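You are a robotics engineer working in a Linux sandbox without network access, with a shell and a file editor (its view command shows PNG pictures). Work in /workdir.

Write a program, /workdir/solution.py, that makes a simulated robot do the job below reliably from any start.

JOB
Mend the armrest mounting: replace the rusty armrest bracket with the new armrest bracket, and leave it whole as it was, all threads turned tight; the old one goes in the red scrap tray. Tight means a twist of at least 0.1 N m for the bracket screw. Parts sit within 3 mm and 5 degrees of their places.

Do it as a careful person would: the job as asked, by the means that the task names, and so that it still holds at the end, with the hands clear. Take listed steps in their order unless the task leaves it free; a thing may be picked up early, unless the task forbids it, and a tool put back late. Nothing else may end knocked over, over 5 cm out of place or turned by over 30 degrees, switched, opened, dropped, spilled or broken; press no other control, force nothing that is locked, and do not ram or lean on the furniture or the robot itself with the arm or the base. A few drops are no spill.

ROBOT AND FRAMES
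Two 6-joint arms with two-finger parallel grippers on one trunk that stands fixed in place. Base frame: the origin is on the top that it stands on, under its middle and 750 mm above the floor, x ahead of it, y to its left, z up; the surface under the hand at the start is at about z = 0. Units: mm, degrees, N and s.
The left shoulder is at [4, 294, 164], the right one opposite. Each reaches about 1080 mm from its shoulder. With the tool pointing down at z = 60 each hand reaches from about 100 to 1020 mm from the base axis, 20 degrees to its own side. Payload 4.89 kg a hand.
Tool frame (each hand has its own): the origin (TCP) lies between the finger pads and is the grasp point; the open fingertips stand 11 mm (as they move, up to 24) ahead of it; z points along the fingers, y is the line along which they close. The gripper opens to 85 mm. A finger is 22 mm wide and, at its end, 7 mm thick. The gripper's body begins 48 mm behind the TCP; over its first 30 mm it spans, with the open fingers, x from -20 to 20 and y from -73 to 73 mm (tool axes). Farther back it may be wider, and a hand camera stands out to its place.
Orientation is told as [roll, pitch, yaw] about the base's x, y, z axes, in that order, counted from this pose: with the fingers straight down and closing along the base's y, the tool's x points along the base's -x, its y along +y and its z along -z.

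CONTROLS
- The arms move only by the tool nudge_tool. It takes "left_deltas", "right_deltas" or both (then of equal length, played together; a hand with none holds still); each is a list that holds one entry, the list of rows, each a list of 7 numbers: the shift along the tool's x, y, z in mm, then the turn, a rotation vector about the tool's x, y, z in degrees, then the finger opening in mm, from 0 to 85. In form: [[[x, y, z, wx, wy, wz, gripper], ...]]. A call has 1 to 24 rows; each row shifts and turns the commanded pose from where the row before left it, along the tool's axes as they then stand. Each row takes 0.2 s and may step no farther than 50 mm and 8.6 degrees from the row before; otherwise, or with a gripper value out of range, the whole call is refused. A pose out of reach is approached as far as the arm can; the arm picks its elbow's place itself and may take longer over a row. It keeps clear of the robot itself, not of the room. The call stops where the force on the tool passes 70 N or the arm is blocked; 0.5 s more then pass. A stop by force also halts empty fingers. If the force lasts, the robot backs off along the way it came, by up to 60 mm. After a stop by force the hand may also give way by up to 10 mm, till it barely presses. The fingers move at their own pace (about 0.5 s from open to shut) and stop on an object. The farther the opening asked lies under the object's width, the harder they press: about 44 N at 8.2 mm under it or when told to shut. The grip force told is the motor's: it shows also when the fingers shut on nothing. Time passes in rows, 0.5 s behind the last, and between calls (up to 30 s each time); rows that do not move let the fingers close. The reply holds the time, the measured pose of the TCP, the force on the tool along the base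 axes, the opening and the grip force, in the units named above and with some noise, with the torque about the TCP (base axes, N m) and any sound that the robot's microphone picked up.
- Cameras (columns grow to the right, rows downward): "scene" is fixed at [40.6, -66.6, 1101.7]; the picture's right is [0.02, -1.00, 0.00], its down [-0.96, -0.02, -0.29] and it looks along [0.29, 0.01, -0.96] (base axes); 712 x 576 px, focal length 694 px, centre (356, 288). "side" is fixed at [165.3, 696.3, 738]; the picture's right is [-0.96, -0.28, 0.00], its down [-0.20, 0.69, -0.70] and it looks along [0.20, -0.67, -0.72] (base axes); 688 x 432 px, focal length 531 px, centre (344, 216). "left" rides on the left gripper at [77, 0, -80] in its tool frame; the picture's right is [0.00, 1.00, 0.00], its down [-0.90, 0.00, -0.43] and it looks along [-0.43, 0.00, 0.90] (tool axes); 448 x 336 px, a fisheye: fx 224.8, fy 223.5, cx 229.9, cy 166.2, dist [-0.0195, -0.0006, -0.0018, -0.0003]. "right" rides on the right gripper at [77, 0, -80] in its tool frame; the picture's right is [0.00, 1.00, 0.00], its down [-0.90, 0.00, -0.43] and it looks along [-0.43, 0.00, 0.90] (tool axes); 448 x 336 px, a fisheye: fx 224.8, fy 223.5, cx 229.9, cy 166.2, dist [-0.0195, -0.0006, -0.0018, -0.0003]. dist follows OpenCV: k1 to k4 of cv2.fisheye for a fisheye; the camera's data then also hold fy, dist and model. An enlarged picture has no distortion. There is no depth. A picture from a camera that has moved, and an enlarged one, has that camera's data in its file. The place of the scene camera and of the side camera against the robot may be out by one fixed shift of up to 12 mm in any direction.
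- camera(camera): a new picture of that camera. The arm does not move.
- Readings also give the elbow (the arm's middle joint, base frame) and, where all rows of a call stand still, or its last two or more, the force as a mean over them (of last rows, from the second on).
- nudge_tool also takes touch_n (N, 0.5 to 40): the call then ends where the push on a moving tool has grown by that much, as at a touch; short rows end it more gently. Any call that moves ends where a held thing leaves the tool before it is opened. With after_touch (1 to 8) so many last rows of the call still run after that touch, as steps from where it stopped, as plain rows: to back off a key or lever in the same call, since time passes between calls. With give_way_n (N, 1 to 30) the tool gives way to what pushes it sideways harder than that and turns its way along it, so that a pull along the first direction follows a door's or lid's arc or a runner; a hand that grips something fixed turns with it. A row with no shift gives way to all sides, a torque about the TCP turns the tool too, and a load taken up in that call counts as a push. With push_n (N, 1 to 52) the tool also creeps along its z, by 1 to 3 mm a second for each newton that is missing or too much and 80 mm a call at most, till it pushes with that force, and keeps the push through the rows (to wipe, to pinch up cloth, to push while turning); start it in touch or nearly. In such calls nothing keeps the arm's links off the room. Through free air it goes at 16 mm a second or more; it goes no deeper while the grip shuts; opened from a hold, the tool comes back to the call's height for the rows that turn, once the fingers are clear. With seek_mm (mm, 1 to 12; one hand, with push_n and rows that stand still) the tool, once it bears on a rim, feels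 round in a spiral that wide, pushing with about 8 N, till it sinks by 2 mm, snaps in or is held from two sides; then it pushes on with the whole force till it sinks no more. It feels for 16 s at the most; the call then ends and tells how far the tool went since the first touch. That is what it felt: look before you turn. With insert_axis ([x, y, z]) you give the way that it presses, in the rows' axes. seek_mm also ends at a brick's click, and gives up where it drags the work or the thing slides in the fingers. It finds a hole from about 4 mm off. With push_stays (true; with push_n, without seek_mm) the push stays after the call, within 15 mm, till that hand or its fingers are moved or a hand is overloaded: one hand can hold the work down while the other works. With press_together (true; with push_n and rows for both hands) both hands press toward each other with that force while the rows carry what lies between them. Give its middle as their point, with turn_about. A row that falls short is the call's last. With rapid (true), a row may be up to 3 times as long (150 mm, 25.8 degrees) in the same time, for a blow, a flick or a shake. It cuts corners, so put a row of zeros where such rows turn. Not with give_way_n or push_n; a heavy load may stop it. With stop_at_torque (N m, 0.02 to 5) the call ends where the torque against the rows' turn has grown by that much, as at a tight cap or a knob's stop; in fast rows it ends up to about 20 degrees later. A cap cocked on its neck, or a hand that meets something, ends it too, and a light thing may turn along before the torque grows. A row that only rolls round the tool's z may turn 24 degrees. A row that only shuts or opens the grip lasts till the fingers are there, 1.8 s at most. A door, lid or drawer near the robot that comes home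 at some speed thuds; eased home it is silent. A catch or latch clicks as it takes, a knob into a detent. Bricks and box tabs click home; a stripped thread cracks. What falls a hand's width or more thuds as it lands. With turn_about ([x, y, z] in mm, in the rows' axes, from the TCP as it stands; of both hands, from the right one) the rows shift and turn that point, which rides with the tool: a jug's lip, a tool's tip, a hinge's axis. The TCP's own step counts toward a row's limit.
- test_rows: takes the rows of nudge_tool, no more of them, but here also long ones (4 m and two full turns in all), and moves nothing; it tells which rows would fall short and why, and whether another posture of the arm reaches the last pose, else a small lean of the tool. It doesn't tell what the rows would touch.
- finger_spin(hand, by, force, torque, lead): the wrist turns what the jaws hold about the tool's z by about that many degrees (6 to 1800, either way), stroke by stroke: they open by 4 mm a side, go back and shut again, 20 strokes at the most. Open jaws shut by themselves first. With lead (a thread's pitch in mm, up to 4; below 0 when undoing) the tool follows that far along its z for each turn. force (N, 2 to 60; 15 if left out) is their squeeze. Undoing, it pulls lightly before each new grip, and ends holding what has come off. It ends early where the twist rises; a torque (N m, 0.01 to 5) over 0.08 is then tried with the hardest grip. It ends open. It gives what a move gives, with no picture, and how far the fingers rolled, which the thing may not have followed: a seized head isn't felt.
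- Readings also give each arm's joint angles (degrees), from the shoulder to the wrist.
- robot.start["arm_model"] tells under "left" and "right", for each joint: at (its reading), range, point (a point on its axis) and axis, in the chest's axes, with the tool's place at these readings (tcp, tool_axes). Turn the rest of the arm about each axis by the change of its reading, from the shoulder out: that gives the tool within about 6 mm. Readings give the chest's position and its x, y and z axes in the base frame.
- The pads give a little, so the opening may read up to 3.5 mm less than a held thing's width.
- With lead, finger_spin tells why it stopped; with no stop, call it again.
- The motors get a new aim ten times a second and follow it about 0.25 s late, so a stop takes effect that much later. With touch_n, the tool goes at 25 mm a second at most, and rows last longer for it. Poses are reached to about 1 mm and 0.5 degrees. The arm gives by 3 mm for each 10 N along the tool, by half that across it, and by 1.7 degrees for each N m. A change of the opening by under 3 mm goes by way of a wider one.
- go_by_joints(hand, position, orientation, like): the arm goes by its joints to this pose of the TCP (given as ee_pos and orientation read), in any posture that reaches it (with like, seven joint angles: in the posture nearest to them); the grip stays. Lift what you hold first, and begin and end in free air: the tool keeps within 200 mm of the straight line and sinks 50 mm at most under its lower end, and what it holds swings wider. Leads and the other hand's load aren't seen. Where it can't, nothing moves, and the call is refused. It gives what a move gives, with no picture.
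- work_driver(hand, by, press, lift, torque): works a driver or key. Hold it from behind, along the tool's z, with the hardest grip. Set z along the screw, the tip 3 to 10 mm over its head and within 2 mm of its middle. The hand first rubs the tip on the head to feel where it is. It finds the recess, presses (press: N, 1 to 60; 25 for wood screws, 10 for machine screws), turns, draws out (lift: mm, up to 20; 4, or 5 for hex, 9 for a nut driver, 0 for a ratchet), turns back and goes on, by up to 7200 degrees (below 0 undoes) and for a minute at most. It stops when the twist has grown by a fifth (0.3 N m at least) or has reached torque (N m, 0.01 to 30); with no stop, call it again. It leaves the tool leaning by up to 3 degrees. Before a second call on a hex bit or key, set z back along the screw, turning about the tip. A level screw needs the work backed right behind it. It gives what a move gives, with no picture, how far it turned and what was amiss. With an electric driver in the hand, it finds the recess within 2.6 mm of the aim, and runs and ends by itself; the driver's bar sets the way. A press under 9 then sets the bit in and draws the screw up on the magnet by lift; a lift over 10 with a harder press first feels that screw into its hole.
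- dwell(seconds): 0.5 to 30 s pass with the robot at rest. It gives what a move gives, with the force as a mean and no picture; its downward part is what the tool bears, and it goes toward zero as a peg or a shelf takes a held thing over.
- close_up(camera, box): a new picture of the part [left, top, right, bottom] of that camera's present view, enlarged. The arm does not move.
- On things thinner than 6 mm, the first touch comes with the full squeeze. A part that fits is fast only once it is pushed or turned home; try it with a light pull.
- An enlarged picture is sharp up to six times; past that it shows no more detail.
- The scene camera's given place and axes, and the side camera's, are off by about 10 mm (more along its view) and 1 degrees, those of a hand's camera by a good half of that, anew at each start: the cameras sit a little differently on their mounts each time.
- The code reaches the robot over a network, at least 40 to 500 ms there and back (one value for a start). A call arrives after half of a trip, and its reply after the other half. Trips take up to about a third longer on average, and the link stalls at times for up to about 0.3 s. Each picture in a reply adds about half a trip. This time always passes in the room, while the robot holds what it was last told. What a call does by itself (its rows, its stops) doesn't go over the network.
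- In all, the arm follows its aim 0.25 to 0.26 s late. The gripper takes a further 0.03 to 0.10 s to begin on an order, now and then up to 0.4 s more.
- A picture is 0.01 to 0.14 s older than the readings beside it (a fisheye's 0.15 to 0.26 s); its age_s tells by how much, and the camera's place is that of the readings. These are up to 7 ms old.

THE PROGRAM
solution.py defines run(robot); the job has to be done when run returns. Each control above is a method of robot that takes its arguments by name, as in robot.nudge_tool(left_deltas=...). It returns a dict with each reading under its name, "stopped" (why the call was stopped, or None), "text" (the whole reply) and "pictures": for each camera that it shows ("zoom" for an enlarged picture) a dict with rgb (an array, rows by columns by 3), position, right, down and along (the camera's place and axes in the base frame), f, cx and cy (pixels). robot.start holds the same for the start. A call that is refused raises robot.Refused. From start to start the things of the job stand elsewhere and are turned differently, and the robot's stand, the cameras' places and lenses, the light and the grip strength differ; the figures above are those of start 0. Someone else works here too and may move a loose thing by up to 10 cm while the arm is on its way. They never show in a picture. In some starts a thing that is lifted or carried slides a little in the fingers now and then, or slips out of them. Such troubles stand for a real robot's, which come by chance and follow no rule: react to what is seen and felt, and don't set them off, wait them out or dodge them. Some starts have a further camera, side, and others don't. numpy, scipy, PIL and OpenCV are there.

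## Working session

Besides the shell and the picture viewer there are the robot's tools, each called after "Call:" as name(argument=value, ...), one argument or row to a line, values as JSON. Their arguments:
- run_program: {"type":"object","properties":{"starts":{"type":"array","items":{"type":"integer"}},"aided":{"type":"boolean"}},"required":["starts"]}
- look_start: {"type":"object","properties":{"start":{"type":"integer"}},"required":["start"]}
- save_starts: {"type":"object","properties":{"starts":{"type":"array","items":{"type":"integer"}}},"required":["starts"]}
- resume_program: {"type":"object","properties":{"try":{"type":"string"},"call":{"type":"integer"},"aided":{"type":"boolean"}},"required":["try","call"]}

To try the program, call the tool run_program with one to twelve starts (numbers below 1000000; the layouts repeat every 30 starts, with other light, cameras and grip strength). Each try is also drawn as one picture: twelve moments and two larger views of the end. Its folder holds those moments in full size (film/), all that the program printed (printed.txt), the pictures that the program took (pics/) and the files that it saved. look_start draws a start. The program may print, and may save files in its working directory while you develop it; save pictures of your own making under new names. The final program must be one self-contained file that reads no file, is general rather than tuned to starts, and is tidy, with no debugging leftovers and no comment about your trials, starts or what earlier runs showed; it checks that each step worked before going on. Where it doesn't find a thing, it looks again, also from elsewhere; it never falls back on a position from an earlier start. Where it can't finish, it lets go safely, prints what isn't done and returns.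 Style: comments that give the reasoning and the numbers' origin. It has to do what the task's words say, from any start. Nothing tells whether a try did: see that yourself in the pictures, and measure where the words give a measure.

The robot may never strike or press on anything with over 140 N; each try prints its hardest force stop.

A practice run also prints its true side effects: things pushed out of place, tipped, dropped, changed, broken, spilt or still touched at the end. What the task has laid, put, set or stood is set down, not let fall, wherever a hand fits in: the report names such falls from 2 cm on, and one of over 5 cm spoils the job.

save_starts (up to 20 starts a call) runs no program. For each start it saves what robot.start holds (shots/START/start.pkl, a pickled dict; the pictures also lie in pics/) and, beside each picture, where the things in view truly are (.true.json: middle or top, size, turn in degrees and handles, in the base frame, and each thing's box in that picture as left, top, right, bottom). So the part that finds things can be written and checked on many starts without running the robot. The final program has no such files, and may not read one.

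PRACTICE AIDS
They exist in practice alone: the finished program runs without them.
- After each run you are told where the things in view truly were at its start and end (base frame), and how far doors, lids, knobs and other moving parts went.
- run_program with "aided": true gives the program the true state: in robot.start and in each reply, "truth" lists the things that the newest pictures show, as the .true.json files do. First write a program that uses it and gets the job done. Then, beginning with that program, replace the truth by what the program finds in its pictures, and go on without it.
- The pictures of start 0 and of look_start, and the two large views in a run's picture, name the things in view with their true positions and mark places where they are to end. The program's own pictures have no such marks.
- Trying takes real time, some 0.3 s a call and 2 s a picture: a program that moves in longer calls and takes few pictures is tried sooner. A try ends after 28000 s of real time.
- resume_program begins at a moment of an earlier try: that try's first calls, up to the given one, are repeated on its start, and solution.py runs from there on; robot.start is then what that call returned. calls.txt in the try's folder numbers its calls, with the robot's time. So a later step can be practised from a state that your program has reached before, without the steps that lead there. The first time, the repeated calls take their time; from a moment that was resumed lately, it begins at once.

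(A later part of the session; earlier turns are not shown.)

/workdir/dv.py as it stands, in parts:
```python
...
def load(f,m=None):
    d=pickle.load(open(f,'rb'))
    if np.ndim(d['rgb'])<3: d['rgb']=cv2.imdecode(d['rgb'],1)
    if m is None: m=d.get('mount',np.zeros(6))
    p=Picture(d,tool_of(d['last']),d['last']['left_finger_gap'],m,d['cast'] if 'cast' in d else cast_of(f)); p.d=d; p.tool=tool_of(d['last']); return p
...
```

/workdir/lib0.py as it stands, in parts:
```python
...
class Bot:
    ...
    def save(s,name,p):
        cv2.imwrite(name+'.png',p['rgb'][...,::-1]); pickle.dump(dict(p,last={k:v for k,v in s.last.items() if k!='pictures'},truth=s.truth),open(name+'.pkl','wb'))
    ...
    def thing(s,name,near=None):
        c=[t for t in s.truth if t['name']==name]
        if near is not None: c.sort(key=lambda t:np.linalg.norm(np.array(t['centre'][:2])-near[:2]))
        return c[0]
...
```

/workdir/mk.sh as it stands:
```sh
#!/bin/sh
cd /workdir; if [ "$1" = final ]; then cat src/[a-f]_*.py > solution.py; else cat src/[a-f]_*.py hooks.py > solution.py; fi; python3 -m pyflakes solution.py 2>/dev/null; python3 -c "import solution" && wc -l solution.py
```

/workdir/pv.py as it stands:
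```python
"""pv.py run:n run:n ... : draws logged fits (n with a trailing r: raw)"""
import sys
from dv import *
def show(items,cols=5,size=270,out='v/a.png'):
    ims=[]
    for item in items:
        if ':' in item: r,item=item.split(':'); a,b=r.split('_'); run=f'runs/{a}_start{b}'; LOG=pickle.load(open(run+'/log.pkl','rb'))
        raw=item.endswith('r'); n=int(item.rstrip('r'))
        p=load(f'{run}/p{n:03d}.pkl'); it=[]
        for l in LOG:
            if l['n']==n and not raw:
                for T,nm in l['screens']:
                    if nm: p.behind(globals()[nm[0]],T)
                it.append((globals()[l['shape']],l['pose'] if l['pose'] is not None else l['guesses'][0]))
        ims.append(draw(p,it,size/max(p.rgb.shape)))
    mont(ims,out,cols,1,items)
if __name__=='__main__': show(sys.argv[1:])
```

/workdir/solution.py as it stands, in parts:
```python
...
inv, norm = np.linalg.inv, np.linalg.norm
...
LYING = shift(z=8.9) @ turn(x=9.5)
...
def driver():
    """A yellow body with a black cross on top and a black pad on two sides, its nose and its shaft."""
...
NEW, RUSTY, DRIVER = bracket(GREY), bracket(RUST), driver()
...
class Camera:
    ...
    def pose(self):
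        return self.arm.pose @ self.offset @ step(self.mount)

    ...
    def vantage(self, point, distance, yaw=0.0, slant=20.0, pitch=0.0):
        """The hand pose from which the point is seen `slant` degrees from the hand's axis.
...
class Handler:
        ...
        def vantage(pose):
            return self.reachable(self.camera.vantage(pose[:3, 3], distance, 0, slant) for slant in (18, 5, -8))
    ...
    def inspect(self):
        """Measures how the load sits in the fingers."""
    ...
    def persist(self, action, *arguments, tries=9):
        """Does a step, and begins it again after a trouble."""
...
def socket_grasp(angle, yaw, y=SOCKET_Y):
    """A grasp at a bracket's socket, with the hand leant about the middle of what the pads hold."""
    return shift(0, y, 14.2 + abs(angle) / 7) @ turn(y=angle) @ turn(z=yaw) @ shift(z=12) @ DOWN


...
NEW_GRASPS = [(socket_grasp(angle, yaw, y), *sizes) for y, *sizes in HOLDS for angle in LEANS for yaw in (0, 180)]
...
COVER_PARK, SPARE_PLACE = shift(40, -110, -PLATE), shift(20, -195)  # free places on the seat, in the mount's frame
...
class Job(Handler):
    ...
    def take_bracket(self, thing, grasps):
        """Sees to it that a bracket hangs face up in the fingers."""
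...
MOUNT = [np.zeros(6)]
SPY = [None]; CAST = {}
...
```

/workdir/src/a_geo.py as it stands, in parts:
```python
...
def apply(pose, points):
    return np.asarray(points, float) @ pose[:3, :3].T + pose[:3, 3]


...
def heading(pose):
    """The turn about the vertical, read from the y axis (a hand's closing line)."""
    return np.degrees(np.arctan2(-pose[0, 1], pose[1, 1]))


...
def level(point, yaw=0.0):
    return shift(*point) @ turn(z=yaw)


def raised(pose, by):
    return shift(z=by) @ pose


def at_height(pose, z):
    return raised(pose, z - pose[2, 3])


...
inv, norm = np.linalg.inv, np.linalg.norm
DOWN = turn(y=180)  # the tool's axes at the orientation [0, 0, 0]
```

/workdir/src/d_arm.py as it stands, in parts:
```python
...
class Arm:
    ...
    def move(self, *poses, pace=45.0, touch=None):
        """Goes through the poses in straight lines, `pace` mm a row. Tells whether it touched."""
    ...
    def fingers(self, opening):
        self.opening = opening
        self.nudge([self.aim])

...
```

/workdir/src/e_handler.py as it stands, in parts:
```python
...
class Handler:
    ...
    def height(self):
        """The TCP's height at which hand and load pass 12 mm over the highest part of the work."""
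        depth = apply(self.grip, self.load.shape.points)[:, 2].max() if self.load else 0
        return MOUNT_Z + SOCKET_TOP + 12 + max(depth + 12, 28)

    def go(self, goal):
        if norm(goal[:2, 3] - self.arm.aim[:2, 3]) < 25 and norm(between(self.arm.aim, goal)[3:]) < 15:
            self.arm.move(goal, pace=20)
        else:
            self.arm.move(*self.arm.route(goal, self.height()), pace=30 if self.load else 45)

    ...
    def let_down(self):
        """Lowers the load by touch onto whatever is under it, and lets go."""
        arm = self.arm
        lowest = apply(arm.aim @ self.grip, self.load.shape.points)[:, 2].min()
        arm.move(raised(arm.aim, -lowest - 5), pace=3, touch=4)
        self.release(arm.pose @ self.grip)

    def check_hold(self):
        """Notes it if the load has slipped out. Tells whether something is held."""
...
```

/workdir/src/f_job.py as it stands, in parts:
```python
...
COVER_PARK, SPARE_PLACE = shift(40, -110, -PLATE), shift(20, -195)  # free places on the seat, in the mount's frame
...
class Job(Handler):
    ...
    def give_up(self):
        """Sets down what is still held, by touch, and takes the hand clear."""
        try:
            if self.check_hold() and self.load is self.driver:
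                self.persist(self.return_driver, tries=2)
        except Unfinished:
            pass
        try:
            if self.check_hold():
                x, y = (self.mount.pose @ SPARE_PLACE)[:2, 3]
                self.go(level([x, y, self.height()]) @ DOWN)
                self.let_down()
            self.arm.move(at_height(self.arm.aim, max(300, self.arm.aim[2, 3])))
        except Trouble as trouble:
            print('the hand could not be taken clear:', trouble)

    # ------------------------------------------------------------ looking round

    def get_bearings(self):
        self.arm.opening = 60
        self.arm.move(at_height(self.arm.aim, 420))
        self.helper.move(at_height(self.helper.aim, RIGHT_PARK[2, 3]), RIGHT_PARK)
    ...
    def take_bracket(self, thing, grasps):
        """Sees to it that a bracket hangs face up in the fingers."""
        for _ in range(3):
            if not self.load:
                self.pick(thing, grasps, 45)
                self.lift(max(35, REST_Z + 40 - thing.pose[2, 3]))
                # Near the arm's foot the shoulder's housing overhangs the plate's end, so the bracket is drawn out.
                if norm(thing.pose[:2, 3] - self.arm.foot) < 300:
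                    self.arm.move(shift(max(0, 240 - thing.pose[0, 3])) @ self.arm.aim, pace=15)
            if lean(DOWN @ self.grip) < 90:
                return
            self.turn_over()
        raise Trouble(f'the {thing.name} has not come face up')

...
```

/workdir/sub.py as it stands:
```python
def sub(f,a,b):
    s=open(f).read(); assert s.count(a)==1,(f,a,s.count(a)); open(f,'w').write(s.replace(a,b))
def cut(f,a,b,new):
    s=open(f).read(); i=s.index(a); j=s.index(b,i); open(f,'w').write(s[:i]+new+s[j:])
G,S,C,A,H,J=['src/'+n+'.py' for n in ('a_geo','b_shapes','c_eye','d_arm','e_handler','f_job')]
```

```bash
cd /workdir && python3 pv.py 067_27:34 067_27:35r 067_14:34r 067_22:23r 067_29:22r 067_22:27r && python3 - <<'EOF'
from PIL import Image
ims=[Image.open(f'runs/067_start{s}/film/'+sorted(__import__('os').listdir(f'runs/067_start{s}/film'))[k]).convert('RGB') for s,k in ((14,10),(22,7),(29,8))]
a=Image.open('v/a.png').convert('RGB'); print(a.size,[i.size for i in ims])
W=Image.new('RGB',(1350,a.size[1]+370)); W.paste(a,(0,0))
for k,i in enumerate(ims): W.paste(i.resize((450,364)),(450*k,a.size[1]))
W.save('v/b.png')
EOF
```

```text
(1350, 540) [(640, 400), (640, 400), (640, 400)]
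```

View /workdir/v/b.png

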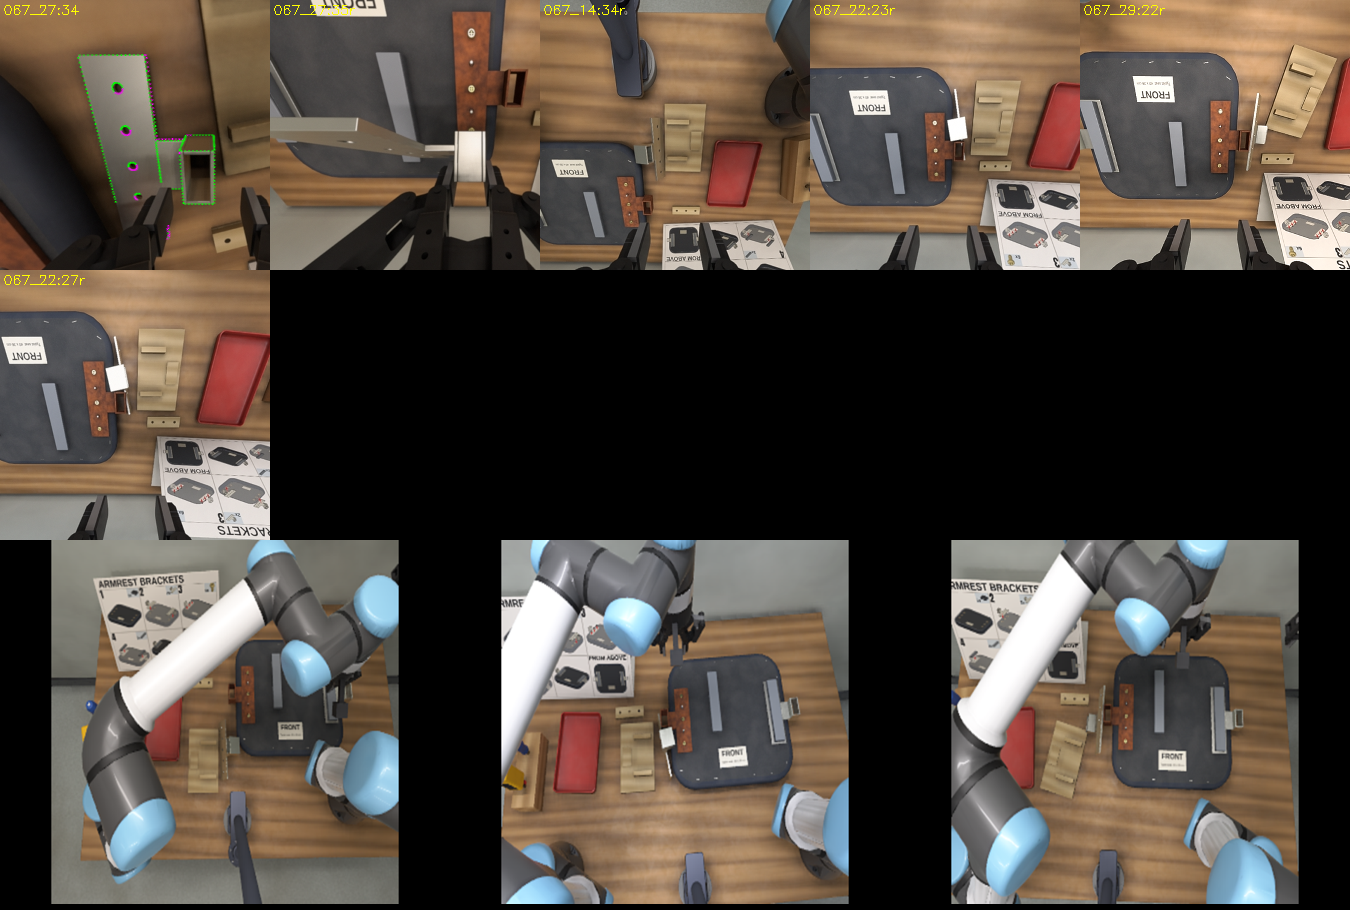

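```bash
cd /workdir && cat > /tmp/e.py <<'EOF'
from sub import *
sub(H,'''        """Lowers the load by touch onto whatever is under it, and lets go."""
        arm = self.arm
        lowest = apply(arm.aim @ self.grip, self.load.shape.points)[:, 2].min()
        arm.move(raised(arm.aim, -lowest - 5), pace=3, touch=4)
''','''        """Lowers the load onto whatever is under it, firmly enough to swing it level between the pads, and lets go."""
        arm = self.arm
        lowest = apply(arm.aim @ self.grip, self.load.shape.points)[:, 2].min()
        arm.move(raised(arm.aim, -lowest - 5), pace=3, touch=4 + 2 * self.load.weight)
''')
sub(J,'''            if self.check_hold():
                x, y = (self.mount.pose @ SPARE_PLACE)[:2, 3]
                self.go(level([x, y, self.height()]) @ DOWN)
                self.let_down()
            self.arm.move(at_height(self.arm.aim, max(300, self.arm.aim[2, 3])))
        except Trouble as trouble:
            print('the hand could not be taken clear:', trouble)
''','''            if self.check_hold():
                self.lay_aside()
            self.arm.move(at_height(self.arm.aim, max(300, self.arm.aim[2, 3])))
        except Trouble as trouble:
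            print('the hand could not be taken clear:', trouble)

    def lay_aside(self):
        """Sets the load down on the seat. It may have swung, so it is carried high and is looked for anew."""
        thing, (x, y) = self.load, (self.mount.pose @ SPARE_PLACE)[:2, 3]
        self.go(level([x, y, self.height() + 70], heading(inv(self.grip))) @ DOWN)
        self.let_down()
        thing.fallen = thing.lost = True
''')
sub(J,'''        """Sees to it that a bracket hangs face up in the fingers."""
''','''        """Sees to it that a bracket hangs face up in the fingers."""
        if self.load and self.attempt >= 2:  # it sits badly, so it is better taken anew
            self.lay_aside()
''')
EOF
PYTHONPATH=. python3 /tmp/e.py; grep -E 'calib|COVERED|TRAY|DRIVER|BLOCK' runs/067_start27/dev.txt | tail -6 | cut -c1-120; awk '$2>314 && $2<320' runs/067_start27/calls.txt | cut -c1-80
```

```text
   p010 BLOCK OK [414.8 187.3   5.7] -89.9 [0.99, 0.99] [1.0] err [-0.2 -2.7 -6.3] tilt 0/0
   calib [ 2.6  5.4 -5.   0.4  0.   0.1] [415.4 190.2  12. ] 0.88
   p012 COVERED OK [355.3   4.6  75. ] -0.0 [0.89, 0.9] [1.0, 1.0] err [ 0.3 -0.4  0. ] tilt 0/0
   p014 TRAY OK [256.9 388.   25. ] -0.9 [0.75, 0.79] [1.0] 
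   p017 DRIVER OK [177.5 544.9 226. ] 1.8 [0.95, 0.95] [1.0] err [ 0.4 -0.4  0. ] tilt None/0
   p018 COVERED OK [355.5   5.2  75. ] -0.0 [0.91, 0.91] [1.0, 1.0] err [0.5 0.2 0. ] tilt 0/0
187 315.1 s nudge_tool
188 316.4 s nudge_tool
189 316.7 s close_up
```

```bash
cd /workdir && cat > /tmp/res27.py <<'EOF'

def truth_of(name, near):
    r = SPY[0].robot.camera(camera='scene'); T = [t for t in r.get('truth', []) if t['name'] == name and 'centre' in t]
    T.sort(key=lambda t: norm(np.array(t['centre'][:2]) - near[:2]))
    return [(t['centre'], t.get('yaw'), t.get('tilt')) for t in T[:1]]
def _run(robot):
    job = Job(robot); arm = job.arm; arm.opening = 0
    job.camera.mount = MOUNT[0] = np.array([2.6, 5.4, -5, 0.4, 0, 0.1]); job.camera.cast = job.helper_camera.cast
    job.block.pose = level([415.4, 190.2, 12], -90); job.mount.shape = RUSTY; job.mount.pose = level([355.5, 5.2, 75])
    job.cover.pose = job.mount.pose @ COVER_PARK; job.tray.pose = level([256.9, 388, 25]); job.driver.pose = level([177.5, 544.9, 226], 1.8)
    job.new.pose = level([297, 83, 0], -9.5) @ LYING; job.new.fallen = True; job.load = job.new; job.width = 26.2; job.grip = inv(socket_grasp(0, 0))
    def back():
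        job.take_bracket(job.new, NEW_GRASPS); job.go(job.camera.vantage(job.mount.pose[:3, 3], 215, heading(job.mount.pose @ inv(job.grip)), 1.5)); job.inspect()
    try: job.persist(back, tries=5); print('held', truth_of('armrest bracket', arm.pose[:3, 3]))
    except Unfinished as e: print('stopped', e)
EOF
./mk.sh && cat /tmp/res27.py >> solution.py
```

```text
1897 solution.py
```

Call:
resume_program(
  try="067_start27",
  call=188,
  aided=true,
)

```text
start 27: the program ran to its end; ended at 379 s after 35 calls; force stops 0; side effects: ts bracket l is still touched; picture: runs/068_start27/film.png
truly, at the start (base frame, mm): armrest bracket middle [233.0, 224.0, 37.0], turned -91.0 degrees; armrest bracket middle [355.0, -330.0, 79.0], turned 90.0 degrees; screw cover middle [355.0, 5.0, 84.0], turned -90.0 degrees; screw cover middle [355.0, -305.0, 84.0], turned -90.0 degrees; rusty armrest bracket middle [355.0, 30.0, 79.0], turned -90.0 degrees; scrap top [256.0, 392.0, 4.0], turned -91.0 degrees; seat leaflet middle [573.0, 389.0, 133.0], turned -91.0 degrees; typist seat middle [355.0, -150.0, 43.0], turned -90.0 degrees; screw block middle [415.0, 190.0, 6.0], turned -90.0 degrees; cross screwdriver middle [261.0, 546.0, 101.0], turned 2.0 degrees; red scrap tray middle [256.0, 392.0, 13.0], turned -91.0 degrees; bracket rest middle [233.0, 224.0, 14.0], turned -91.0 degrees
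truly, at the end (base frame, mm): armrest bracket middle [425.0, -30.0, 180.0], turned -90.0 degrees; armrest bracket middle [355.0, -330.0, 79.0], turned 90.0 degrees; bracket screw middle [290.0, 5.0, 72.0], turned -90.0 degrees; bracket screw middle [356.0, 5.0, 72.0], turned -90.0 degrees; bracket screw middle [422.0, 5.0, 72.0], turned -90.0 degrees; screw cover middle [396.0, -106.0, 79.0], turned -90.0 degrees; screw cover middle [355.0, -305.0, 84.0], turned -90.0 degrees; rusty armrest bracket middle [356.0, 30.0, 79.0], turned -90.0 degrees; scrap top [256.0, 392.0, 4.0], turned -91.0 degrees; typist seat middle [355.0, -150.0, 43.0], turned -90.0 degrees; screw block middle [415.0, 190.0, 6.0], turned -90.0 degrees; bracket rest middle [233.0, 224.0, 14.0], turned -91.0 degrees; seat leaflet middle [573.0, 389.0, 133.0], turned -91.0 degrees
truly, parts that move: way bar (green end pushed in: it drives in; red: o slides from -5 (shut) to 5 (open) mm: -5 at the start, -5 to -5 on the way, -5 at the end; electric cross screwdriver shaft turns from 0 (shut) to 360 (open) degrees: 0 at the start, 0 to 0 on the way, 0 at the end
trouble: the new bracket does not show in the fingers as it should   [t 319, call 2]
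trouble: the new bracket does not show in the fingers as it should   [t 326, call 7]
held [([425.0, -30.0, 180.0], -90.0, 1)]   [t 377, call 32]
```

```bash
cd /workdir && cut -c1-170 runs/068_start27/dev.txt
```

```text
   p001 NEW NONE [426.7 -55.9 183.5] 0.2 [0.24, 0.39] [0.9, 0.4] err [9.6 0.1 6.5] tilt 58/0
trouble: the new bracket does not show in the fingers as it should   [t 319, call 2]
   p002 NEW NONE [426.4 -56.1 184.2] -0.3 [0.27, 0.36] [0.9, 0.4] err [ 9.6 -0.1  6.3] tilt 58/0
trouble: the new bracket does not show in the fingers as it should   [t 326, call 7]
      touch t 340.7 [375.5, -189.1, 177.3] [-0.3, 0.2, 0.2] F [-0.5, 0.5, -2.1] T [0.06, -0.08, -0.02] gap 26.2 
      release: off [ 0.  0.  0. -0.  0. -0.]
   p004 NEW OK [ 332.5 -250.2   80. ] -3.6 [0.71, 0.73] [1.0, 1.0] err [ 1.  -0.1  0.8] tilt 9/9
   p005 NEW OK [ 332.2 -249.5   79.5] -3.6 [0.6, 0.61] [1.0, 1.0] err [0.7 0.5 0.3] tilt 9/9
      grip t 368.6 [335.7, -193.5, 114.8] [9.3, -0.2, -3.6] F [-2.2, 2.1, 3.5] T [-0.05, -0.21, -0.03] gap 26.0 
   p006 NEW OK [425.4 -54.4 175.6] -0.0 [0.55, 0.77] [1.0, 1.0] err [ 0.4  0.5 -0.1] tilt 1/1
held [([425.0, -30.0, 180.0], -90.0, 1)]   [t 377, call 32]
```

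```bash
cd /workdir && cat > /tmp/e.py <<'EOF'
from sub import *
sub(H,'''"""Lowers the load onto whatever is under it, firmly enough to swing it level between the pads, and lets go."""''','''"""Lowers the load by touch onto whatever is under it, and lets go."""''')
sub(H,"pace=3, touch=4 + 2 * self.load.weight)","pace=3, touch=4)")
EOF
PYTHONPATH=. python3 /tmp/e.py; ./mk.sh final; awk 'length>120' solution.py; grep -n -i -E 'truth|pickle|open\(|debug' solution.py; cp solution.py /tmp/solution_069.py; rm -rf /tmp/src_069; cp -r src /tmp/src_069
```

```text
1785 solution.py
```

Call:
run_program(
  starts=[510,511,512,513,514,515,516,517,518,519,520,521],
)

```text
start 510: the program ran to its end; ended at 863 s after 480 calls; force stops 0; side effects: none; picture: runs/069_start510/film.png
truly, at the start (base frame, mm): armrest bracket middle [304.0, 89.0, 37.0], turned -105.0 degrees; armrest bracket middle [405.0, -430.0, 79.0], turned 90.0 degrees; screw cover middle [405.0, -95.0, 84.0], turned -90.0 degrees; screw cover middle [405.0, -405.0, 84.0], turned -90.0 degrees; rusty armrest bracket middle [405.0, -70.0, 79.0], turned -90.0 degrees; scrap top [243.0, 255.0, 4.0], turned -90.0 degrees; seat leaflet middle [628.0, 211.0, 133.0], turned -91.0 degrees; screw block middle [465.0, 90.0, 6.0], turned -90.0 degrees; bracket rest middle [304.0, 89.0, 14.0], turned -105.0 degrees; typist seat middle [405.0, -250.0, 43.0], turned -90.0 degrees
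truly, at the end (base frame, mm): armrest bracket middle [405.0, -71.0, 79.0], turned -90.0 degrees; armrest bracket middle [405.0, -430.0, 79.0], turned 90.0 degrees; screw cover middle [405.0, -95.0, 84.0], turned -90.0 degrees; screw cover middle [405.0, -405.0, 84.0], turned -90.0 degrees; rusty armrest bracket middle [244.0, 254.0, 21.0], turned 90.0 degrees; scrap top [243.0, 255.0, 4.0], turned -90.0 degrees; typist seat middle [405.0, -250.0, 43.0], turned -90.0 degrees; screw block middle [465.0, 90.0, 6.0], turned -90.0 degrees; bracket rest middle [304.0, 89.0, 14.0], turned -105.0 degrees; seat leaflet middle [628.0, 211.0, 133.0], turned -91.0 degrees
truly, parts that move: electric cross screwdriver shaft turns from 0 (shut) to 360 (open) degrees: 0 at the start, -0.2 to 15641.5 on the way, 5725.2 at the end; way bar (green end pushed in: it drives in; red: o slides from -5 (shut) to 5 (open) mm: -5 at the start, -5 to 5 on the way, 5 at the end
done: the things found
done: the cover taken off
done: screw 1 undone
done: screw 2 undone
done: screw 3 undone
done: the driver put back
done: screw 1 taken out
done: screw 2 taken out
done: screw 3 taken out
done: the rusty bracket in the tray
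done: the new bracket on the pins
done: screw 3 put in
done: screw 2 put in
done: screw 1 put in
trouble: the screw is not felt to be tight
done: screw 1 driven tight
done: screw 2 driven tight
done: screw 3 driven tight
done: the driver put back
done: the cover put on

start 511: the program ran to its end; ended at 1120 s after 803 calls; force stops 0; side effects: none; picture: runs/069_start511/film.png
truly, at the start (base frame, mm): armrest bracket middle [264.0, 203.0, 37.0], turned -116.0 degrees; armrest bracket middle [405.0, -330.0, 79.0], turned 90.0 degrees; screw cover middle [405.0, 5.0, 84.0], turned -90.0 degrees; screw cover middle [405.0, -305.0, 84.0], turned -90.0 degrees; rusty armrest bracket middle [405.0, 30.0, 79.0], turned -90.0 degrees; scrap top [333.0, 404.0, 4.0], turned -90.0 degrees; seat leaflet middle [601.0, 339.0, 133.0], turned -92.0 degrees; screw block middle [465.0, 190.0, 6.0], turned -90.0 degrees; typist seat middle [405.0, -150.0, 43.0], turned -90.0 degrees; cross screwdriver middle [423.0, 536.0, 101.0], turned -1.0 degrees; electric cross screwdriver middle [339.0, 538.0, 159.0], turned -1.0 degrees; way bar (green end pushed in: it drives in; red: o middle [339.0, 543.0, 108.0], slid to -5.0 (shut -5.0, open 5.0); red scrap tray middle [333.0, 404.0, 13.0], turned -90.0 degrees; tool block middle [382.0, 536.0, 35.0], turned -1.0 degrees
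truly, at the end (base frame, mm): armrest bracket middle [405.0, 31.0, 79.0], turned -90.0 degrees; armrest bracket middle [405.0, -330.0, 79.0], turned 90.0 degrees; screw cover middle [405.0, 5.0, 84.0], turned -90.0 degrees; screw cover middle [405.0, -305.0, 84.0], turned -90.0 degrees; rusty armrest bracket middle [332.0, 403.0, 21.0], turned 89.0 degrees; scrap top [333.0, 404.0, 4.0], turned -90.0 degrees; typist seat middle [405.0, -150.0, 43.0], turned -90.0 degrees; screw block middle [466.0, 190.0, 6.0], turned -90.0 degrees; bracket rest middle [264.0, 203.0, 14.0], turned -116.0 degrees; seat leaflet middle [601.0, 339.0, 133.0], turned -92.0 degrees
truly, parts that move: way bar (green end pushed in: it drives in; red: o slides from -5 (shut) to 5 (open) mm: -5 at the start, -5 to 5 on the way, 5 at the end; electric cross screwdriver shaft turns from 0 (shut) to 360 (open) degrees: 0 at the start, -2974.5 to 14655.7 on the way, -2974.4 at the end
done: the things found
done: the cover taken off
done: screw 1 undone
done: screw 2 undone
done: screw 3 undone
done: the driver put back
done: screw 1 taken out
done: screw 2 taken out
done: screw 3 taken out
done: the rusty bracket in the tray
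done: the new bracket on the pins
done: screw 3 put in
done: screw 2 put in
done: screw 1 put in
done: screw 1 driven tight
done: screw 2 driven tight
trouble: the screw is not felt to be tight
trouble: the screw is not felt to be tight
trouble: the screw is not felt to be tight
done: screw 3 driven tight
trouble: the electric driver stopped 58.9 mm short of its place
trouble: the electric driver stopped 58.7 mm short of its place
trouble: the electric driver stopped 58.7 mm short of its place
trouble: the electric driver stopped 58.6 mm short of its place
trouble: the electric driver stopped 58.1 mm short of its place
trouble: the electric driver stopped 58.7 mm short of its place
trouble: the electric driver stopped 58.3 mm short of its place
trouble: the electric driver stopped 58.1 mm short of its place
done: the driver put back
done: the cover put on

start 512: the program ran to its end; ended at 787 s after 451 calls; force stops 0; side effects: none; picture: runs/069_start512/film.png
truly, at the start (base frame, mm): armrest bracket middle [219.0, 197.0, 37.0], turned -54.0 degrees; armrest bracket middle [405.0, -330.0, 79.0], turned 90.0 degrees; screw cover middle [405.0, 5.0, 84.0], turned -90.0 degrees; screw cover middle [405.0, -305.0, 84.0], turned -90.0 degrees; rusty armrest bracket middle [405.0, 30.0, 79.0], turned -90.0 degrees; scrap top [353.0, 395.0, 4.0], turned -92.0 degrees; seat leaflet middle [622.0, 325.0, 133.0], turned -91.0 degrees; typist seat middle [405.0, -150.0, 43.0], turned -90.0 degrees; screw block middle [465.0, 190.0, 6.0], turned -90.0 degrees; cross screwdriver middle [361.0, 528.0, 101.0], turned -7.0 degrees; red scrap tray middle [353.0, 395.0, 13.0], turned -92.0 degrees
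truly, at the end (base frame, mm): armrest bracket middle [405.0, 31.0, 79.0], turned -90.0 degrees; armrest bracket middle [405.0, -330.0, 79.0], turned 90.0 degrees; screw cover middle [405.0, 5.0, 84.0], turned -89.0 degrees; screw cover middle [405.0, -305.0, 84.0], turned -90.0 degrees; rusty armrest bracket middle [354.0, 394.0, 21.0], turned 88.0 degrees; scrap top [353.0, 395.0, 4.0], turned -92.0 degrees; typist seat middle [405.0, -150.0, 43.0], turned -90.0 degrees; screw block middle [465.0, 189.0, 6.0], turned -90.0 degrees; bracket rest middle [219.0, 197.0, 14.0], turned -54.0 degrees; seat leaflet middle [622.0, 325.0, 133.0], turned -91.0 degrees
truly, parts that move: way bar (green end pushed in: it drives in; red: o slides from -5 (shut) to 5 (open) mm: -5 at the start, -5 to 5 on the way, 5 at the end; electric cross screwdriver shaft turns from 0 (shut) to 360 (open) degrees: 0 at the start, 0 to 15945.5 on the way, 8726.6 at the end
done: the things found
done: the cover taken off
done: screw 1 undone
done: screw 2 undone
done: screw 3 undone
done: the driver put back
done: screw 1 taken out
done: screw 2 taken out
done: screw 3 taken out
done: the rusty bracket in the tray
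done: the new bracket on the pins
done: screw 3 put in
done: screw 2 put in
done: screw 1 put in
done: screw 1 driven tight
done: screw 2 driven tight
done: screw 3 driven tight
done: the driver put back
done: the cover put on

start 513: the program ran to its end; ended at 674 s after 464 calls; force stops 0; side effects: none; picture: runs/069_start513/film.png
truly, at the start (base frame, mm): armrest bracket middle [239.0, 85.0, 37.0], turned -63.0 degrees; armrest bracket middle [355.0, -430.0, 79.0], turned 90.0 degrees; screw cover middle [355.0, -95.0, 84.0], turned -90.0 degrees; screw cover middle [355.0, -405.0, 84.0], turned -90.0 degrees; rusty armrest bracket middle [355.0, -70.0, 79.0], turned -90.0 degrees; scrap top [248.0, 299.0, 4.0], turned -94.0 degrees; seat leaflet middle [563.0, 254.0, 133.0], turned -85.0 degrees; typist seat middle [355.0, -250.0, 43.0], turned -90.0 degrees; screw block middle [415.0, 90.0, 6.0], turned -90.0 degrees; cross screwdriver middle [364.0, 447.0, 101.0], turned 1.0 degrees
truly, at the end (base frame, mm): armrest bracket middle [355.0, -69.0, 79.0], turned -90.0 degrees; armrest bracket middle [355.0, -429.0, 79.0], turned 90.0 degrees; screw cover middle [355.0, -94.0, 84.0], turned -90.0 degrees; screw cover middle [355.0, -404.0, 84.0], turned -90.0 degrees; rusty armrest bracket middle [249.0, 297.0, 21.0], turned 86.0 degrees; scrap top [248.0, 299.0, 4.0], turned -94.0 degrees; typist seat middle [355.0, -249.0, 43.0], turned -90.0 degrees; screw block middle [415.0, 90.0, 6.0], turned -90.0 degrees; bracket rest middle [239.0, 84.0, 14.0], turned -63.0 degrees; seat leaflet middle [563.0, 254.0, 133.0], turned -85.0 degrees
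truly, parts that move: way bar (green end pushed in: it drives in; red: o slides from -5 (shut) to 5 (open) mm: -5 at the start, -5 to 5 on the way, 5 at the end; electric cross screwdriver shaft turns from 0 (shut) to 360 (open) degrees: 0 at the start, 0 to 17111.2 on the way, 10076.6 at the end
done: the things found
done: the cover taken off
done: screw 1 undone
done: screw 2 undone
done: screw 3 undone
done: the driver put back
done: screw 1 taken out
done: screw 2 taken out
done: screw 3 taken out
done: the rusty bracket in the tray
done: the new bracket on the pins
done: screw 3 put in
done: screw 2 put in
done: screw 1 put in
done: screw 1 driven tight
done: screw 2 driven tight
done: screw 3 driven tight
done: the driver put back
done: the cover put on

start 514: the program ran to its end; ended at 697 s after 457 calls; force stops 0; side effects: none; picture: runs/069_start514/film.png
truly, at the start (base frame, mm): armrest bracket middle [323.0, 178.0, 37.0], turned -82.0 degrees; armrest bracket middle [405.0, -330.0, 79.0], turned 90.0 degrees; screw cover middle [405.0, 5.0, 84.0], turned -90.0 degrees; screw cover middle [405.0, -305.0, 84.0], turned -90.0 degrees; rusty armrest bracket middle [405.0, 30.0, 79.0], turned -90.0 degrees; scrap top [349.0, 358.0, 4.0], turned -85.0 degrees; seat leaflet middle [606.0, 354.0, 133.0], turned -89.0 degrees; screw block middle [465.0, 190.0, 6.0], turned -90.0 degrees; typist seat middle [405.0, -150.0, 43.0], turned -90.0 degrees; cross screwdriver middle [422.0, 529.0, 101.0], turned -11.0 degrees; electric cross screwdriver middle [340.0, 546.0, 159.0], turned -11.0 degrees; bracket rest middle [323.0, 178.0, 14.0], turned -82.0 degrees; red scrap tray middle [349.0, 358.0, 13.0], turned -85.0 degrees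; way bar (green end pushed in: it drives in; red: o middle [341.0, 550.0, 108.0], slid to -5.0 (shut -5.0, open 5.0)
truly, at the end (base frame, mm): armrest bracket middle [406.0, 29.0, 79.0], turned -90.0 degrees; armrest bracket middle [405.0, -330.0, 79.0], turned 90.0 degrees; screw cover middle [405.0, 5.0, 84.0], turned -90.0 degrees; screw cover middle [405.0, -305.0, 84.0], turned -90.0 degrees; rusty armrest bracket middle [361.0, 358.0, 21.0], turned 96.0 degrees; scrap top [349.0, 358.0, 4.0], turned -85.0 degrees; typist seat middle [405.0, -150.0, 43.0], turned -90.0 degrees; screw block middle [465.0, 190.0, 6.0], turned -90.0 degrees; bracket rest middle [323.0, 178.0, 14.0], turned -82.0 degrees; seat leaflet middle [606.0, 354.0, 133.0], turned -89.0 degrees
truly, parts that move: way bar (green end pushed in: it drives in; red: o slides from -5 (shut) to 5 (open) mm: -5 at the start, -5 to 5 on the way, 5 at the end; electric cross screwdriver shaft turns from 0 (shut) to 360 (open) degrees: 0 at the start, 0 to 19270.1 on the way, 11766.6 at the end
done: the things found
done: the cover taken off
done: screw 1 undone
done: screw 2 undone
done: screw 3 undone
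done: the driver put back
done: screw 1 taken out
done: screw 2 taken out
done: screw 3 taken out
done: the rusty bracket in the tray
done: the new bracket on the pins
done: screw 3 put in
done: screw 2 put in
done: screw 1 put in
done: screw 1 driven tight
done: screw 2 driven tight
done: screw 3 driven tight
done: the driver put back
done: the cover put on

start 515: the program ran to its end; ended at 801 s after 467 calls; force stops 0; side effects: none; picture: runs/069_start515/film.png
truly, at the start (base frame, mm): armrest bracket middle [239.0, 49.0, 37.0], turned -89.0 degrees; armrest bracket middle [405.0, -430.0, 79.0], turned 90.0 degrees; screw cover middle [405.0, -95.0, 84.0], turned -90.0 degrees; screw cover middle [405.0, -405.0, 84.0], turned -90.0 degrees; rusty armrest bracket middle [405.0, -70.0, 79.0], turned -90.0 degrees; scrap top [359.0, 264.0, 4.0], turned -77.0 degrees; seat leaflet middle [620.0, 207.0, 133.0], turned -88.0 degrees; screw block middle [465.0, 90.0, 6.0], turned -90.0 degrees; typist seat middle [405.0, -250.0, 43.0], turned -90.0 degrees; red scrap tray middle [359.0, 264.0, 13.0], turned -77.0 degrees; cross screwdriver middle [327.0, 424.0, 101.0], turned -2.0 degrees
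truly, at the end (base frame, mm): armrest bracket middle [405.0, -69.0, 79.0], turned -90.0 degrees; armrest bracket middle [404.0, -429.0, 79.0], turned 90.0 degrees; screw cover middle [405.0, -94.0, 84.0], turned -90.0 degrees; screw cover middle [405.0, -404.0, 84.0], turned -90.0 degrees; rusty armrest bracket middle [358.0, 264.0, 21.0], turned 104.0 degrees; scrap top [359.0, 265.0, 4.0], turned -77.0 degrees; typist seat middle [405.0, -249.0, 43.0], turned -90.0 degrees; screw block middle [465.0, 91.0, 6.0], turned -90.0 degrees; bracket rest middle [238.0, 49.0, 14.0], turned -89.0 degrees; seat leaflet middle [620.0, 207.0, 133.0], turned -88.0 degrees
truly, parts that move: way bar (green end pushed in: it drives in; red: o slides from -5 (shut) to 5 (open) mm: -5 at the start, -5 to 5 on the way, 5 at the end; electric cross screwdriver shaft turns from 0 (shut) to 360 (open) degrees: 0 at the start, -0.1 to 15855.7 on the way, 8104.7 at the end
done: the things found
done: the cover taken off
done: screw 1 undone
done: screw 2 undone
done: screw 3 undone
done: the driver put back
done: screw 1 taken out
done: screw 2 taken out
done: screw 3 taken out
done: the rusty bracket in the tray
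done: the new bracket on the pins
done: screw 3 put in
done: screw 2 put in
done: screw 1 put in
done: screw 1 driven tight
done: screw 2 driven tight
done: screw 3 driven tight
done: the driver put back
done: the cover put on

start 516: the program ran to its end; ended at 655 s after 454 calls; force stops 0; side effects: none; picture: runs/069_start516/film.png
truly, at the start (base frame, mm): armrest bracket middle [231.0, 154.0, 37.0], turned -103.0 degrees; armrest bracket middle [405.0, -380.0, 79.0], turned 90.0 degrees; screw cover middle [405.0, -45.0, 84.0], turned -90.0 degrees; screw cover middle [405.0, -355.0, 84.0], turned -90.0 degrees; rusty armrest bracket middle [405.0, -20.0, 79.0], turned -90.0 degrees; scrap top [329.0, 334.0, 4.0], turned -96.0 degrees; seat leaflet middle [619.0, 329.0, 133.0], turned -91.0 degrees; typist seat middle [405.0, -200.0, 43.0], turned -90.0 degrees; screw block middle [465.0, 140.0, 6.0], turned -90.0 degrees; red scrap tray middle [329.0, 334.0, 13.0], turned -96.0 degrees; cross screwdriver middle [322.0, 487.0, 101.0], turned -1.0 degrees; bracket rest middle [231.0, 154.0, 14.0], turned -103.0 degrees; electric cross screwdriver middle [238.0, 490.0, 159.0], turned -1.0 degrees
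truly, at the end (base frame, mm): armrest bracket middle [405.0, -21.0, 79.0], turned -90.0 degrees; armrest bracket middle [405.0, -380.0, 79.0], turned 90.0 degrees; screw cover middle [405.0, -45.0, 84.0], turned -90.0 degrees; screw cover middle [405.0, -355.0, 84.0], turned -90.0 degrees; rusty armrest bracket middle [330.0, 332.0, 21.0], turned 84.0 degrees; scrap top [329.0, 334.0, 4.0], turned -96.0 degrees; typist seat middle [405.0, -200.0, 43.0], turned -90.0 degrees; screw block middle [465.0, 140.0, 6.0], turned -90.0 degrees; bracket rest middle [231.0, 154.0, 14.0], turned -103.0 degrees
truly, parts that move: way bar (green end pushed in: it drives in; red: o slides from -5 (shut) to 5 (open) mm: -5 at the start, -5 to 5 on the way, 5 at the end; electric cross screwdriver shaft turns from 0 (shut) to 360 (open) degrees: 0 at the start, 0 to 17021.4 on the way, 10029.2 at the end
done: the things found
done: the cover taken off
done: screw 1 undone
done: screw 2 undone
done: screw 3 undone
done: the driver put back
done: screw 1 taken out
done: screw 2 taken out
done: screw 3 taken out
done: the rusty bracket in the tray
done: the new bracket on the pins
done: screw 3 put in
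done: screw 2 put in
done: screw 1 put in
done: screw 1 driven tight
done: screw 2 driven tight
done: screw 3 driven tight
done: the driver put back
done: the cover put on

start 517: the program ran to its end; ended at 768 s after 482 calls; force stops 0; side effects: none; picture: runs/069_start517/film.png
truly, at the start (base frame, mm): armrest bracket middle [271.0, 208.0, 37.0], turned -105.0 degrees; armrest bracket middle [405.0, -330.0, 79.0], turned 90.0 degrees; screw cover middle [405.0, 5.0, 84.0], turned -90.0 degrees; screw cover middle [405.0, -305.0, 84.0], turned -90.0 degrees; rusty armrest bracket middle [405.0, 30.0, 79.0], turned -90.0 degrees; scrap top [345.0, 410.0, 4.0], turned -90.0 degrees; seat leaflet middle [602.0, 339.0, 133.0], turned -89.0 degrees; typist seat middle [405.0, -150.0, 43.0], turned -90.0 degrees; cross screwdriver middle [427.0, 553.0, 101.0], turned 3.0 degrees; electric cross screwdriver middle [343.0, 551.0, 159.0], turned 3.0 degrees; screw block middle [465.0, 190.0, 6.0], turned -90.0 degrees; way bar (green end pushed in: it drives in; red: o middle [343.0, 555.0, 108.0], slid to -5.0 (shut -5.0, open 5.0); red scrap tray middle [345.0, 410.0, 13.0], turned -90.0 degrees; tool block middle [386.0, 551.0, 35.0], turned 3.0 degrees; electric cross screwdriver shaft middle [343.0, 550.0, 55.0], turned to 0.0 degrees (shut 0.0, open 360.0)
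truly, at the end (base frame, mm): armrest bracket middle [403.0, 31.0, 79.0], turned -90.0 degrees; armrest bracket middle [405.0, -329.0, 79.0], turned 90.0 degrees; screw cover middle [404.0, 6.0, 84.0], turned -90.0 degrees; screw cover middle [405.0, -304.0, 84.0], turned -90.0 degrees; rusty armrest bracket middle [344.0, 408.0, 21.0], turned 90.0 degrees; scrap top [345.0, 410.0, 4.0], turned -90.0 degrees; typist seat middle [404.0, -149.0, 43.0], turned -90.0 degrees; screw block middle [465.0, 189.0, 6.0], turned -90.0 degrees; bracket rest middle [271.0, 208.0, 14.0], turned -105.0 degrees; seat leaflet middle [602.0, 339.0, 133.0], turned -89.0 degrees
truly, parts that move: way bar (green end pushed in: it drives in; red: o slides from -5 (shut) to 5 (open) mm: -5 at the start, -5 to 5 on the way, 5 at the end; electric cross screwdriver shaft turns from 0 (shut) to 360 (open) degrees: 0 at the start, -0.1 to 15055.6 on the way, 7828.7 at the end
done: the things found
done: the cover taken off
done: screw 1 undone
done: screw 2 undone
done: screw 3 undone
done: the driver put back
done: screw 1 taken out
done: screw 2 taken out
done: screw 3 taken out
done: the rusty bracket in the tray
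trouble: the new bracket stopped 10.5 mm short of its place
done: the new bracket on the pins
done: screw 3 put in
done: screw 2 put in
done: screw 1 put in
done: screw 1 driven tight
done: screw 2 driven tight
done: screw 3 driven tight
done: the driver put back
done: the cover put on

start 518: the program ran to its end; ended at 773 s after 449 calls; force stops 0; side effects: none; picture: runs/069_start518/film.png
truly, at the start (base frame, mm): armrest bracket middle [206.0, 109.0, 37.0], turned -98.0 degrees; armrest bracket middle [355.0, -380.0, 79.0], turned 90.0 degrees; screw cover middle [355.0, -45.0, 84.0], turned -90.0 degrees; screw cover middle [355.0, -355.0, 84.0], turned -90.0 degrees; rusty armrest bracket middle [355.0, -20.0, 79.0], turned -90.0 degrees; scrap top [289.0, 337.0, 4.0], turned -94.0 degrees; seat leaflet middle [561.0, 327.0, 133.0], turned -93.0 degrees; screw block middle [415.0, 140.0, 6.0], turned -90.0 degrees; typist seat middle [355.0, -200.0, 43.0], turned -90.0 degrees; cross screwdriver middle [335.0, 482.0, 101.0], turned 3.0 degrees
truly, at the end (base frame, mm): armrest bracket middle [354.0, -20.0, 79.0], turned -90.0 degrees; armrest bracket middle [355.0, -380.0, 79.0], turned 90.0 degrees; screw cover middle [355.0, -45.0, 84.0], turned -90.0 degrees; screw cover middle [355.0, -355.0, 84.0], turned -90.0 degrees; rusty armrest bracket middle [289.0, 335.0, 21.0], turned 86.0 degrees; scrap top [289.0, 337.0, 4.0], turned -94.0 degrees; typist seat middle [355.0, -200.0, 43.0], turned -90.0 degrees; screw block middle [415.0, 140.0, 6.0], turned -90.0 degrees; bracket rest middle [206.0, 109.0, 14.0], turned -98.0 degrees
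truly, parts that move: way bar (green end pushed in: it drives in; red: o slides from -5 (shut) to 5 (open) mm: -5 at the start, -5 to 5 on the way, 5 at the end; electric cross screwdriver shaft turns from 0 (shut) to 360 (open) degrees: 0 at the start, -0.1 to 15797.8 on the way, 8606.3 at the end
done: the things found
done: the cover taken off
done: screw 1 undone
done: screw 2 undone
done: screw 3 undone
done: the driver put back
done: screw 1 taken out
done: screw 2 taken out
done: screw 3 taken out
done: the rusty bracket in the tray
done: the new bracket on the pins
done: screw 3 put in
done: screw 2 put in
done: screw 1 put in
done: screw 1 driven tight
done: screw 2 driven tight
done: screw 3 driven tight
done: the driver put back
done: the cover put on

start 519: the program ran to its end; ended at 692 s after 452 calls; force stops 0; side effects: none; picture: runs/069_start519/film.png
truly, at the start (base frame, mm): armrest bracket middle [207.0, 192.0, 37.0], turned -94.0 degrees; armrest bracket middle [405.0, -330.0, 79.0], turned 90.0 degrees; screw cover middle [405.0, 5.0, 84.0], turned -90.0 degrees; screw cover middle [405.0, -305.0, 84.0], turned -90.0 degrees; rusty armrest bracket middle [405.0, 30.0, 79.0], turned -90.0 degrees; scrap top [359.0, 397.0, 4.0], turned -93.0 degrees; seat leaflet middle [614.0, 368.0, 133.0], turned -90.0 degrees; screw block middle [465.0, 190.0, 6.0], turned -90.0 degrees; typist seat middle [405.0, -150.0, 43.0], turned -90.0 degrees; cross screwdriver middle [434.0, 525.0, 101.0], turned 0.0 degrees; electric cross screwdriver middle [350.0, 525.0, 159.0], turned 0.0 degrees; red scrap tray middle [359.0, 397.0, 13.0], turned -93.0 degrees; way bar (green end pushed in: it drives in; red: o middle [350.0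, 530.0, 108.0], slid to -5.0 (shut -5.0, open 5.0); tool block middle [393.0, 525.0, 35.0], turned 0.0 degrees; electric cross screwdriver shaft middle [350.0, 525.0, 55.0], turned to 0.0 degrees (shut 0.0, open 360.0); bracket rest middle [207.0, 192.0, 14.0], turned -94.0 degrees
truly, at the end (base frame, mm): armrest bracket middle [404.0, 31.0, 79.0], turned -90.0 degrees; armrest bracket middle [405.0, -329.0, 79.0], turned 90.0 degrees; screw cover middle [404.0, 6.0, 84.0], turned -89.0 degrees; screw cover middle [405.0, -304.0, 84.0], turned -90.0 degrees; rusty armrest bracket middle [371.0, 398.0, 21.0], turned 87.0 degrees; scrap top [359.0, 397.0, 4.0], turned -93.0 degrees; typist seat middle [405.0, -149.0, 43.0], turned -90.0 degrees; screw block middle [465.0, 190.0, 6.0], turned -90.0 degrees; bracket rest middle [207.0, 192.0, 14.0], turned -94.0 degrees
truly, parts that move: way bar (green end pushed in: it drives in; red: o slides from -5 (shut) to 5 (open) mm: -5 at the start, -5 to 5 on the way, 5 at the end; electric cross screwdriver shaft turns from 0 (shut) to 360 (open) degrees: 0 at the start, -0.1 to 14588.9 on the way, 7053.7 at the end
done: the things found
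done: the cover taken off
done: screw 1 undone
done: screw 2 undone
done: screw 3 undone
done: the driver put back
done: screw 1 taken out
done: screw 2 taken out
done: screw 3 taken out
done: the rusty bracket in the tray
done: the new bracket on the pins
done: screw 3 put in
done: screw 2 put in
done: screw 1 put in
done: screw 1 driven tight
done: screw 2 driven tight
done: screw 3 driven tight
done: the driver put back
done: the cover put on

start 520: the program ran to its end; ended at 826 s after 515 calls; force stops 0; side effects: none; picture: runs/069_start520/film.png
truly, at the start (base frame, mm): armrest bracket middle [251.0, 97.0, 37.0], turned -97.0 degrees; armrest bracket middle [405.0, -430.0, 79.0], turned 90.0 degrees; screw cover middle [405.0, -95.0, 84.0], turned -90.0 degrees; screw cover middle [405.0, -405.0, 84.0], turned -90.0 degrees; rusty armrest bracket middle [405.0, -70.0, 79.0], turned -90.0 degrees; scrap top [256.0, 260.0, 4.0], turned -93.0 degrees; typist seat middle [405.0, -250.0, 43.0], turned -90.0 degrees; seat leaflet middle [625.0, 218.0, 133.0], turned -91.0 degrees; screw block middle [465.0, 90.0, 6.0], turned -90.0 degrees; cross screwdriver middle [398.0, 422.0, 101.0], turned -15.0 degrees; electric cross screwdriver middle [317.0, 445.0, 159.0], turned -15.0 degrees
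truly, at the end (base frame, mm): armrest bracket middle [404.0, -70.0, 79.0], turned -90.0 degrees; armrest bracket middle [405.0, -429.0, 79.0], turned 90.0 degrees; screw cover middle [405.0, -94.0, 84.0], turned -90.0 degrees; screw cover middle [405.0, -404.0, 84.0], turned -90.0 degrees; rusty armrest bracket middle [257.0, 258.0, 21.0], turned 87.0 degrees; scrap top [256.0, 260.0, 4.0], turned -93.0 degrees; typist seat middle [405.0, -249.0, 43.0], turned -90.0 degrees; screw block middle [465.0, 91.0, 6.0], turned -90.0 degrees; bracket rest middle [251.0, 97.0, 14.0], turned -97.0 degrees; seat leaflet middle [625.0, 218.0, 133.0], turned -91.0 degrees
truly, parts that move: way bar (green end pushed in: it drives in; red: o slides from -5 (shut) to 5 (open) mm: -5 at the start, -5 to 5 on the way, 5 at the end; electric cross screwdriver shaft turns from 0 (shut) to 360 (open) degrees: 0 at the start, -0.2 to 15754.7 on the way, 8557.5 at the end
done: the things found
done: the cover taken off
done: screw 1 undone
done: screw 2 undone
done: screw 3 undone
done: the driver put back
trouble: stopped in row 9 (left hand): the held thing left the tool; the commanded pose is now the measured one
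done: screw 1 taken out
done: screw 2 taken out
done: screw 3 taken out
done: the rusty bracket in the tray
done: the new bracket on the pins
done: screw 3 put in
done: screw 2 put in
done: screw 1 put in
done: screw 1 driven tight
done: screw 2 driven tight
done: screw 3 driven tight
done: the driver put back
done: the cover put on

start 521: the program ran to its end; ended at 764 s after 478 calls; force stops 0; side effects: none; picture: runs/069_start521/film.png
truly, at the start (base frame, mm): armrest bracket middle [236.0, 76.0, 37.0], turned -110.0 degrees; armrest bracket middle [405.0, -430.0, 79.0], turned 90.0 degrees; screw cover middle [405.0, -95.0, 84.0], turned -90.0 degrees; screw cover middle [405.0, -405.0, 84.0], turned -90.0 degrees; rusty armrest bracket middle [405.0, -70.0, 79.0], turned -90.0 degrees; scrap top [258.0, 315.0, 4.0], turned -96.0 degrees; seat leaflet middle [612.0, 281.0, 133.0], turned -90.0 degrees; screw block middle [465.0, 90.0, 6.0], turned -90.0 degrees; typist seat middle [405.0, -250.0, 43.0], turned -90.0 degrees; cross screwdriver middle [408.0, 457.0, 101.0], turned -2.0 degrees; electric cross screwdriver middle [324.0, 461.0, 159.0], turned -2.0 degrees; bracket rest middle [236.0, 76.0, 14.0], turned -110.0 degrees; way bar (green end pushed in: it drives in; red: o middle [324.0, 466.0, 108.0], slid to -5.0 (shut -5.0, open 5.0); red scrap tray middle [258.0, 315.0, 13.0], turned -96.0 degrees; tool block middle [366.0, 459.0, 35.0], turned -2.0 degrees
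truly, at the end (base frame, mm): armrest bracket middle [405.0, -69.0, 79.0], turned -90.0 degrees; armrest bracket middle [405.0, -429.0, 79.0], turned 90.0 degrees; screw cover middle [405.0, -94.0, 84.0], turned -90.0 degrees; screw cover middle [405.0, -404.0, 84.0], turned -90.0 degrees; rusty armrest bracket middle [258.0, 313.0, 21.0], turned 84.0 degrees; scrap top [258.0, 315.0, 4.0], turned -96.0 degrees; typist seat middle [405.0, -249.0, 43.0], turned -90.0 degrees; screw block middle [466.0, 91.0, 6.0], turned -90.0 degrees; bracket rest middle [236.0, 76.0, 14.0], turned -110.0 degrees
truly, parts that move: way bar (green end pushed in: it drives in; red: o slides from -5 (shut) to 5 (open) mm: -5 at the start, -5 to 5 on the way, 5 at the end; electric cross screwdriver shaft turns from 0 (shut) to 360 (open) degrees: 0 at the start, 0 to 15340.6 on the way, 7816.9 at the end
done: the things found
done: the cover taken off
done: screw 1 undone
done: screw 2 undone
done: screw 3 undone
done: the driver put back
done: screw 1 taken out
done: screw 2 taken out
done: screw 3 taken out
done: the rusty bracket in the tray
done: the new bracket on the pins
done: screw 3 put in
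done: screw 2 put in
done: screw 1 put in
done: screw 1 driven tight
done: screw 2 driven tight
done: screw 3 driven tight
done: the driver put back
done: the cover put on
```

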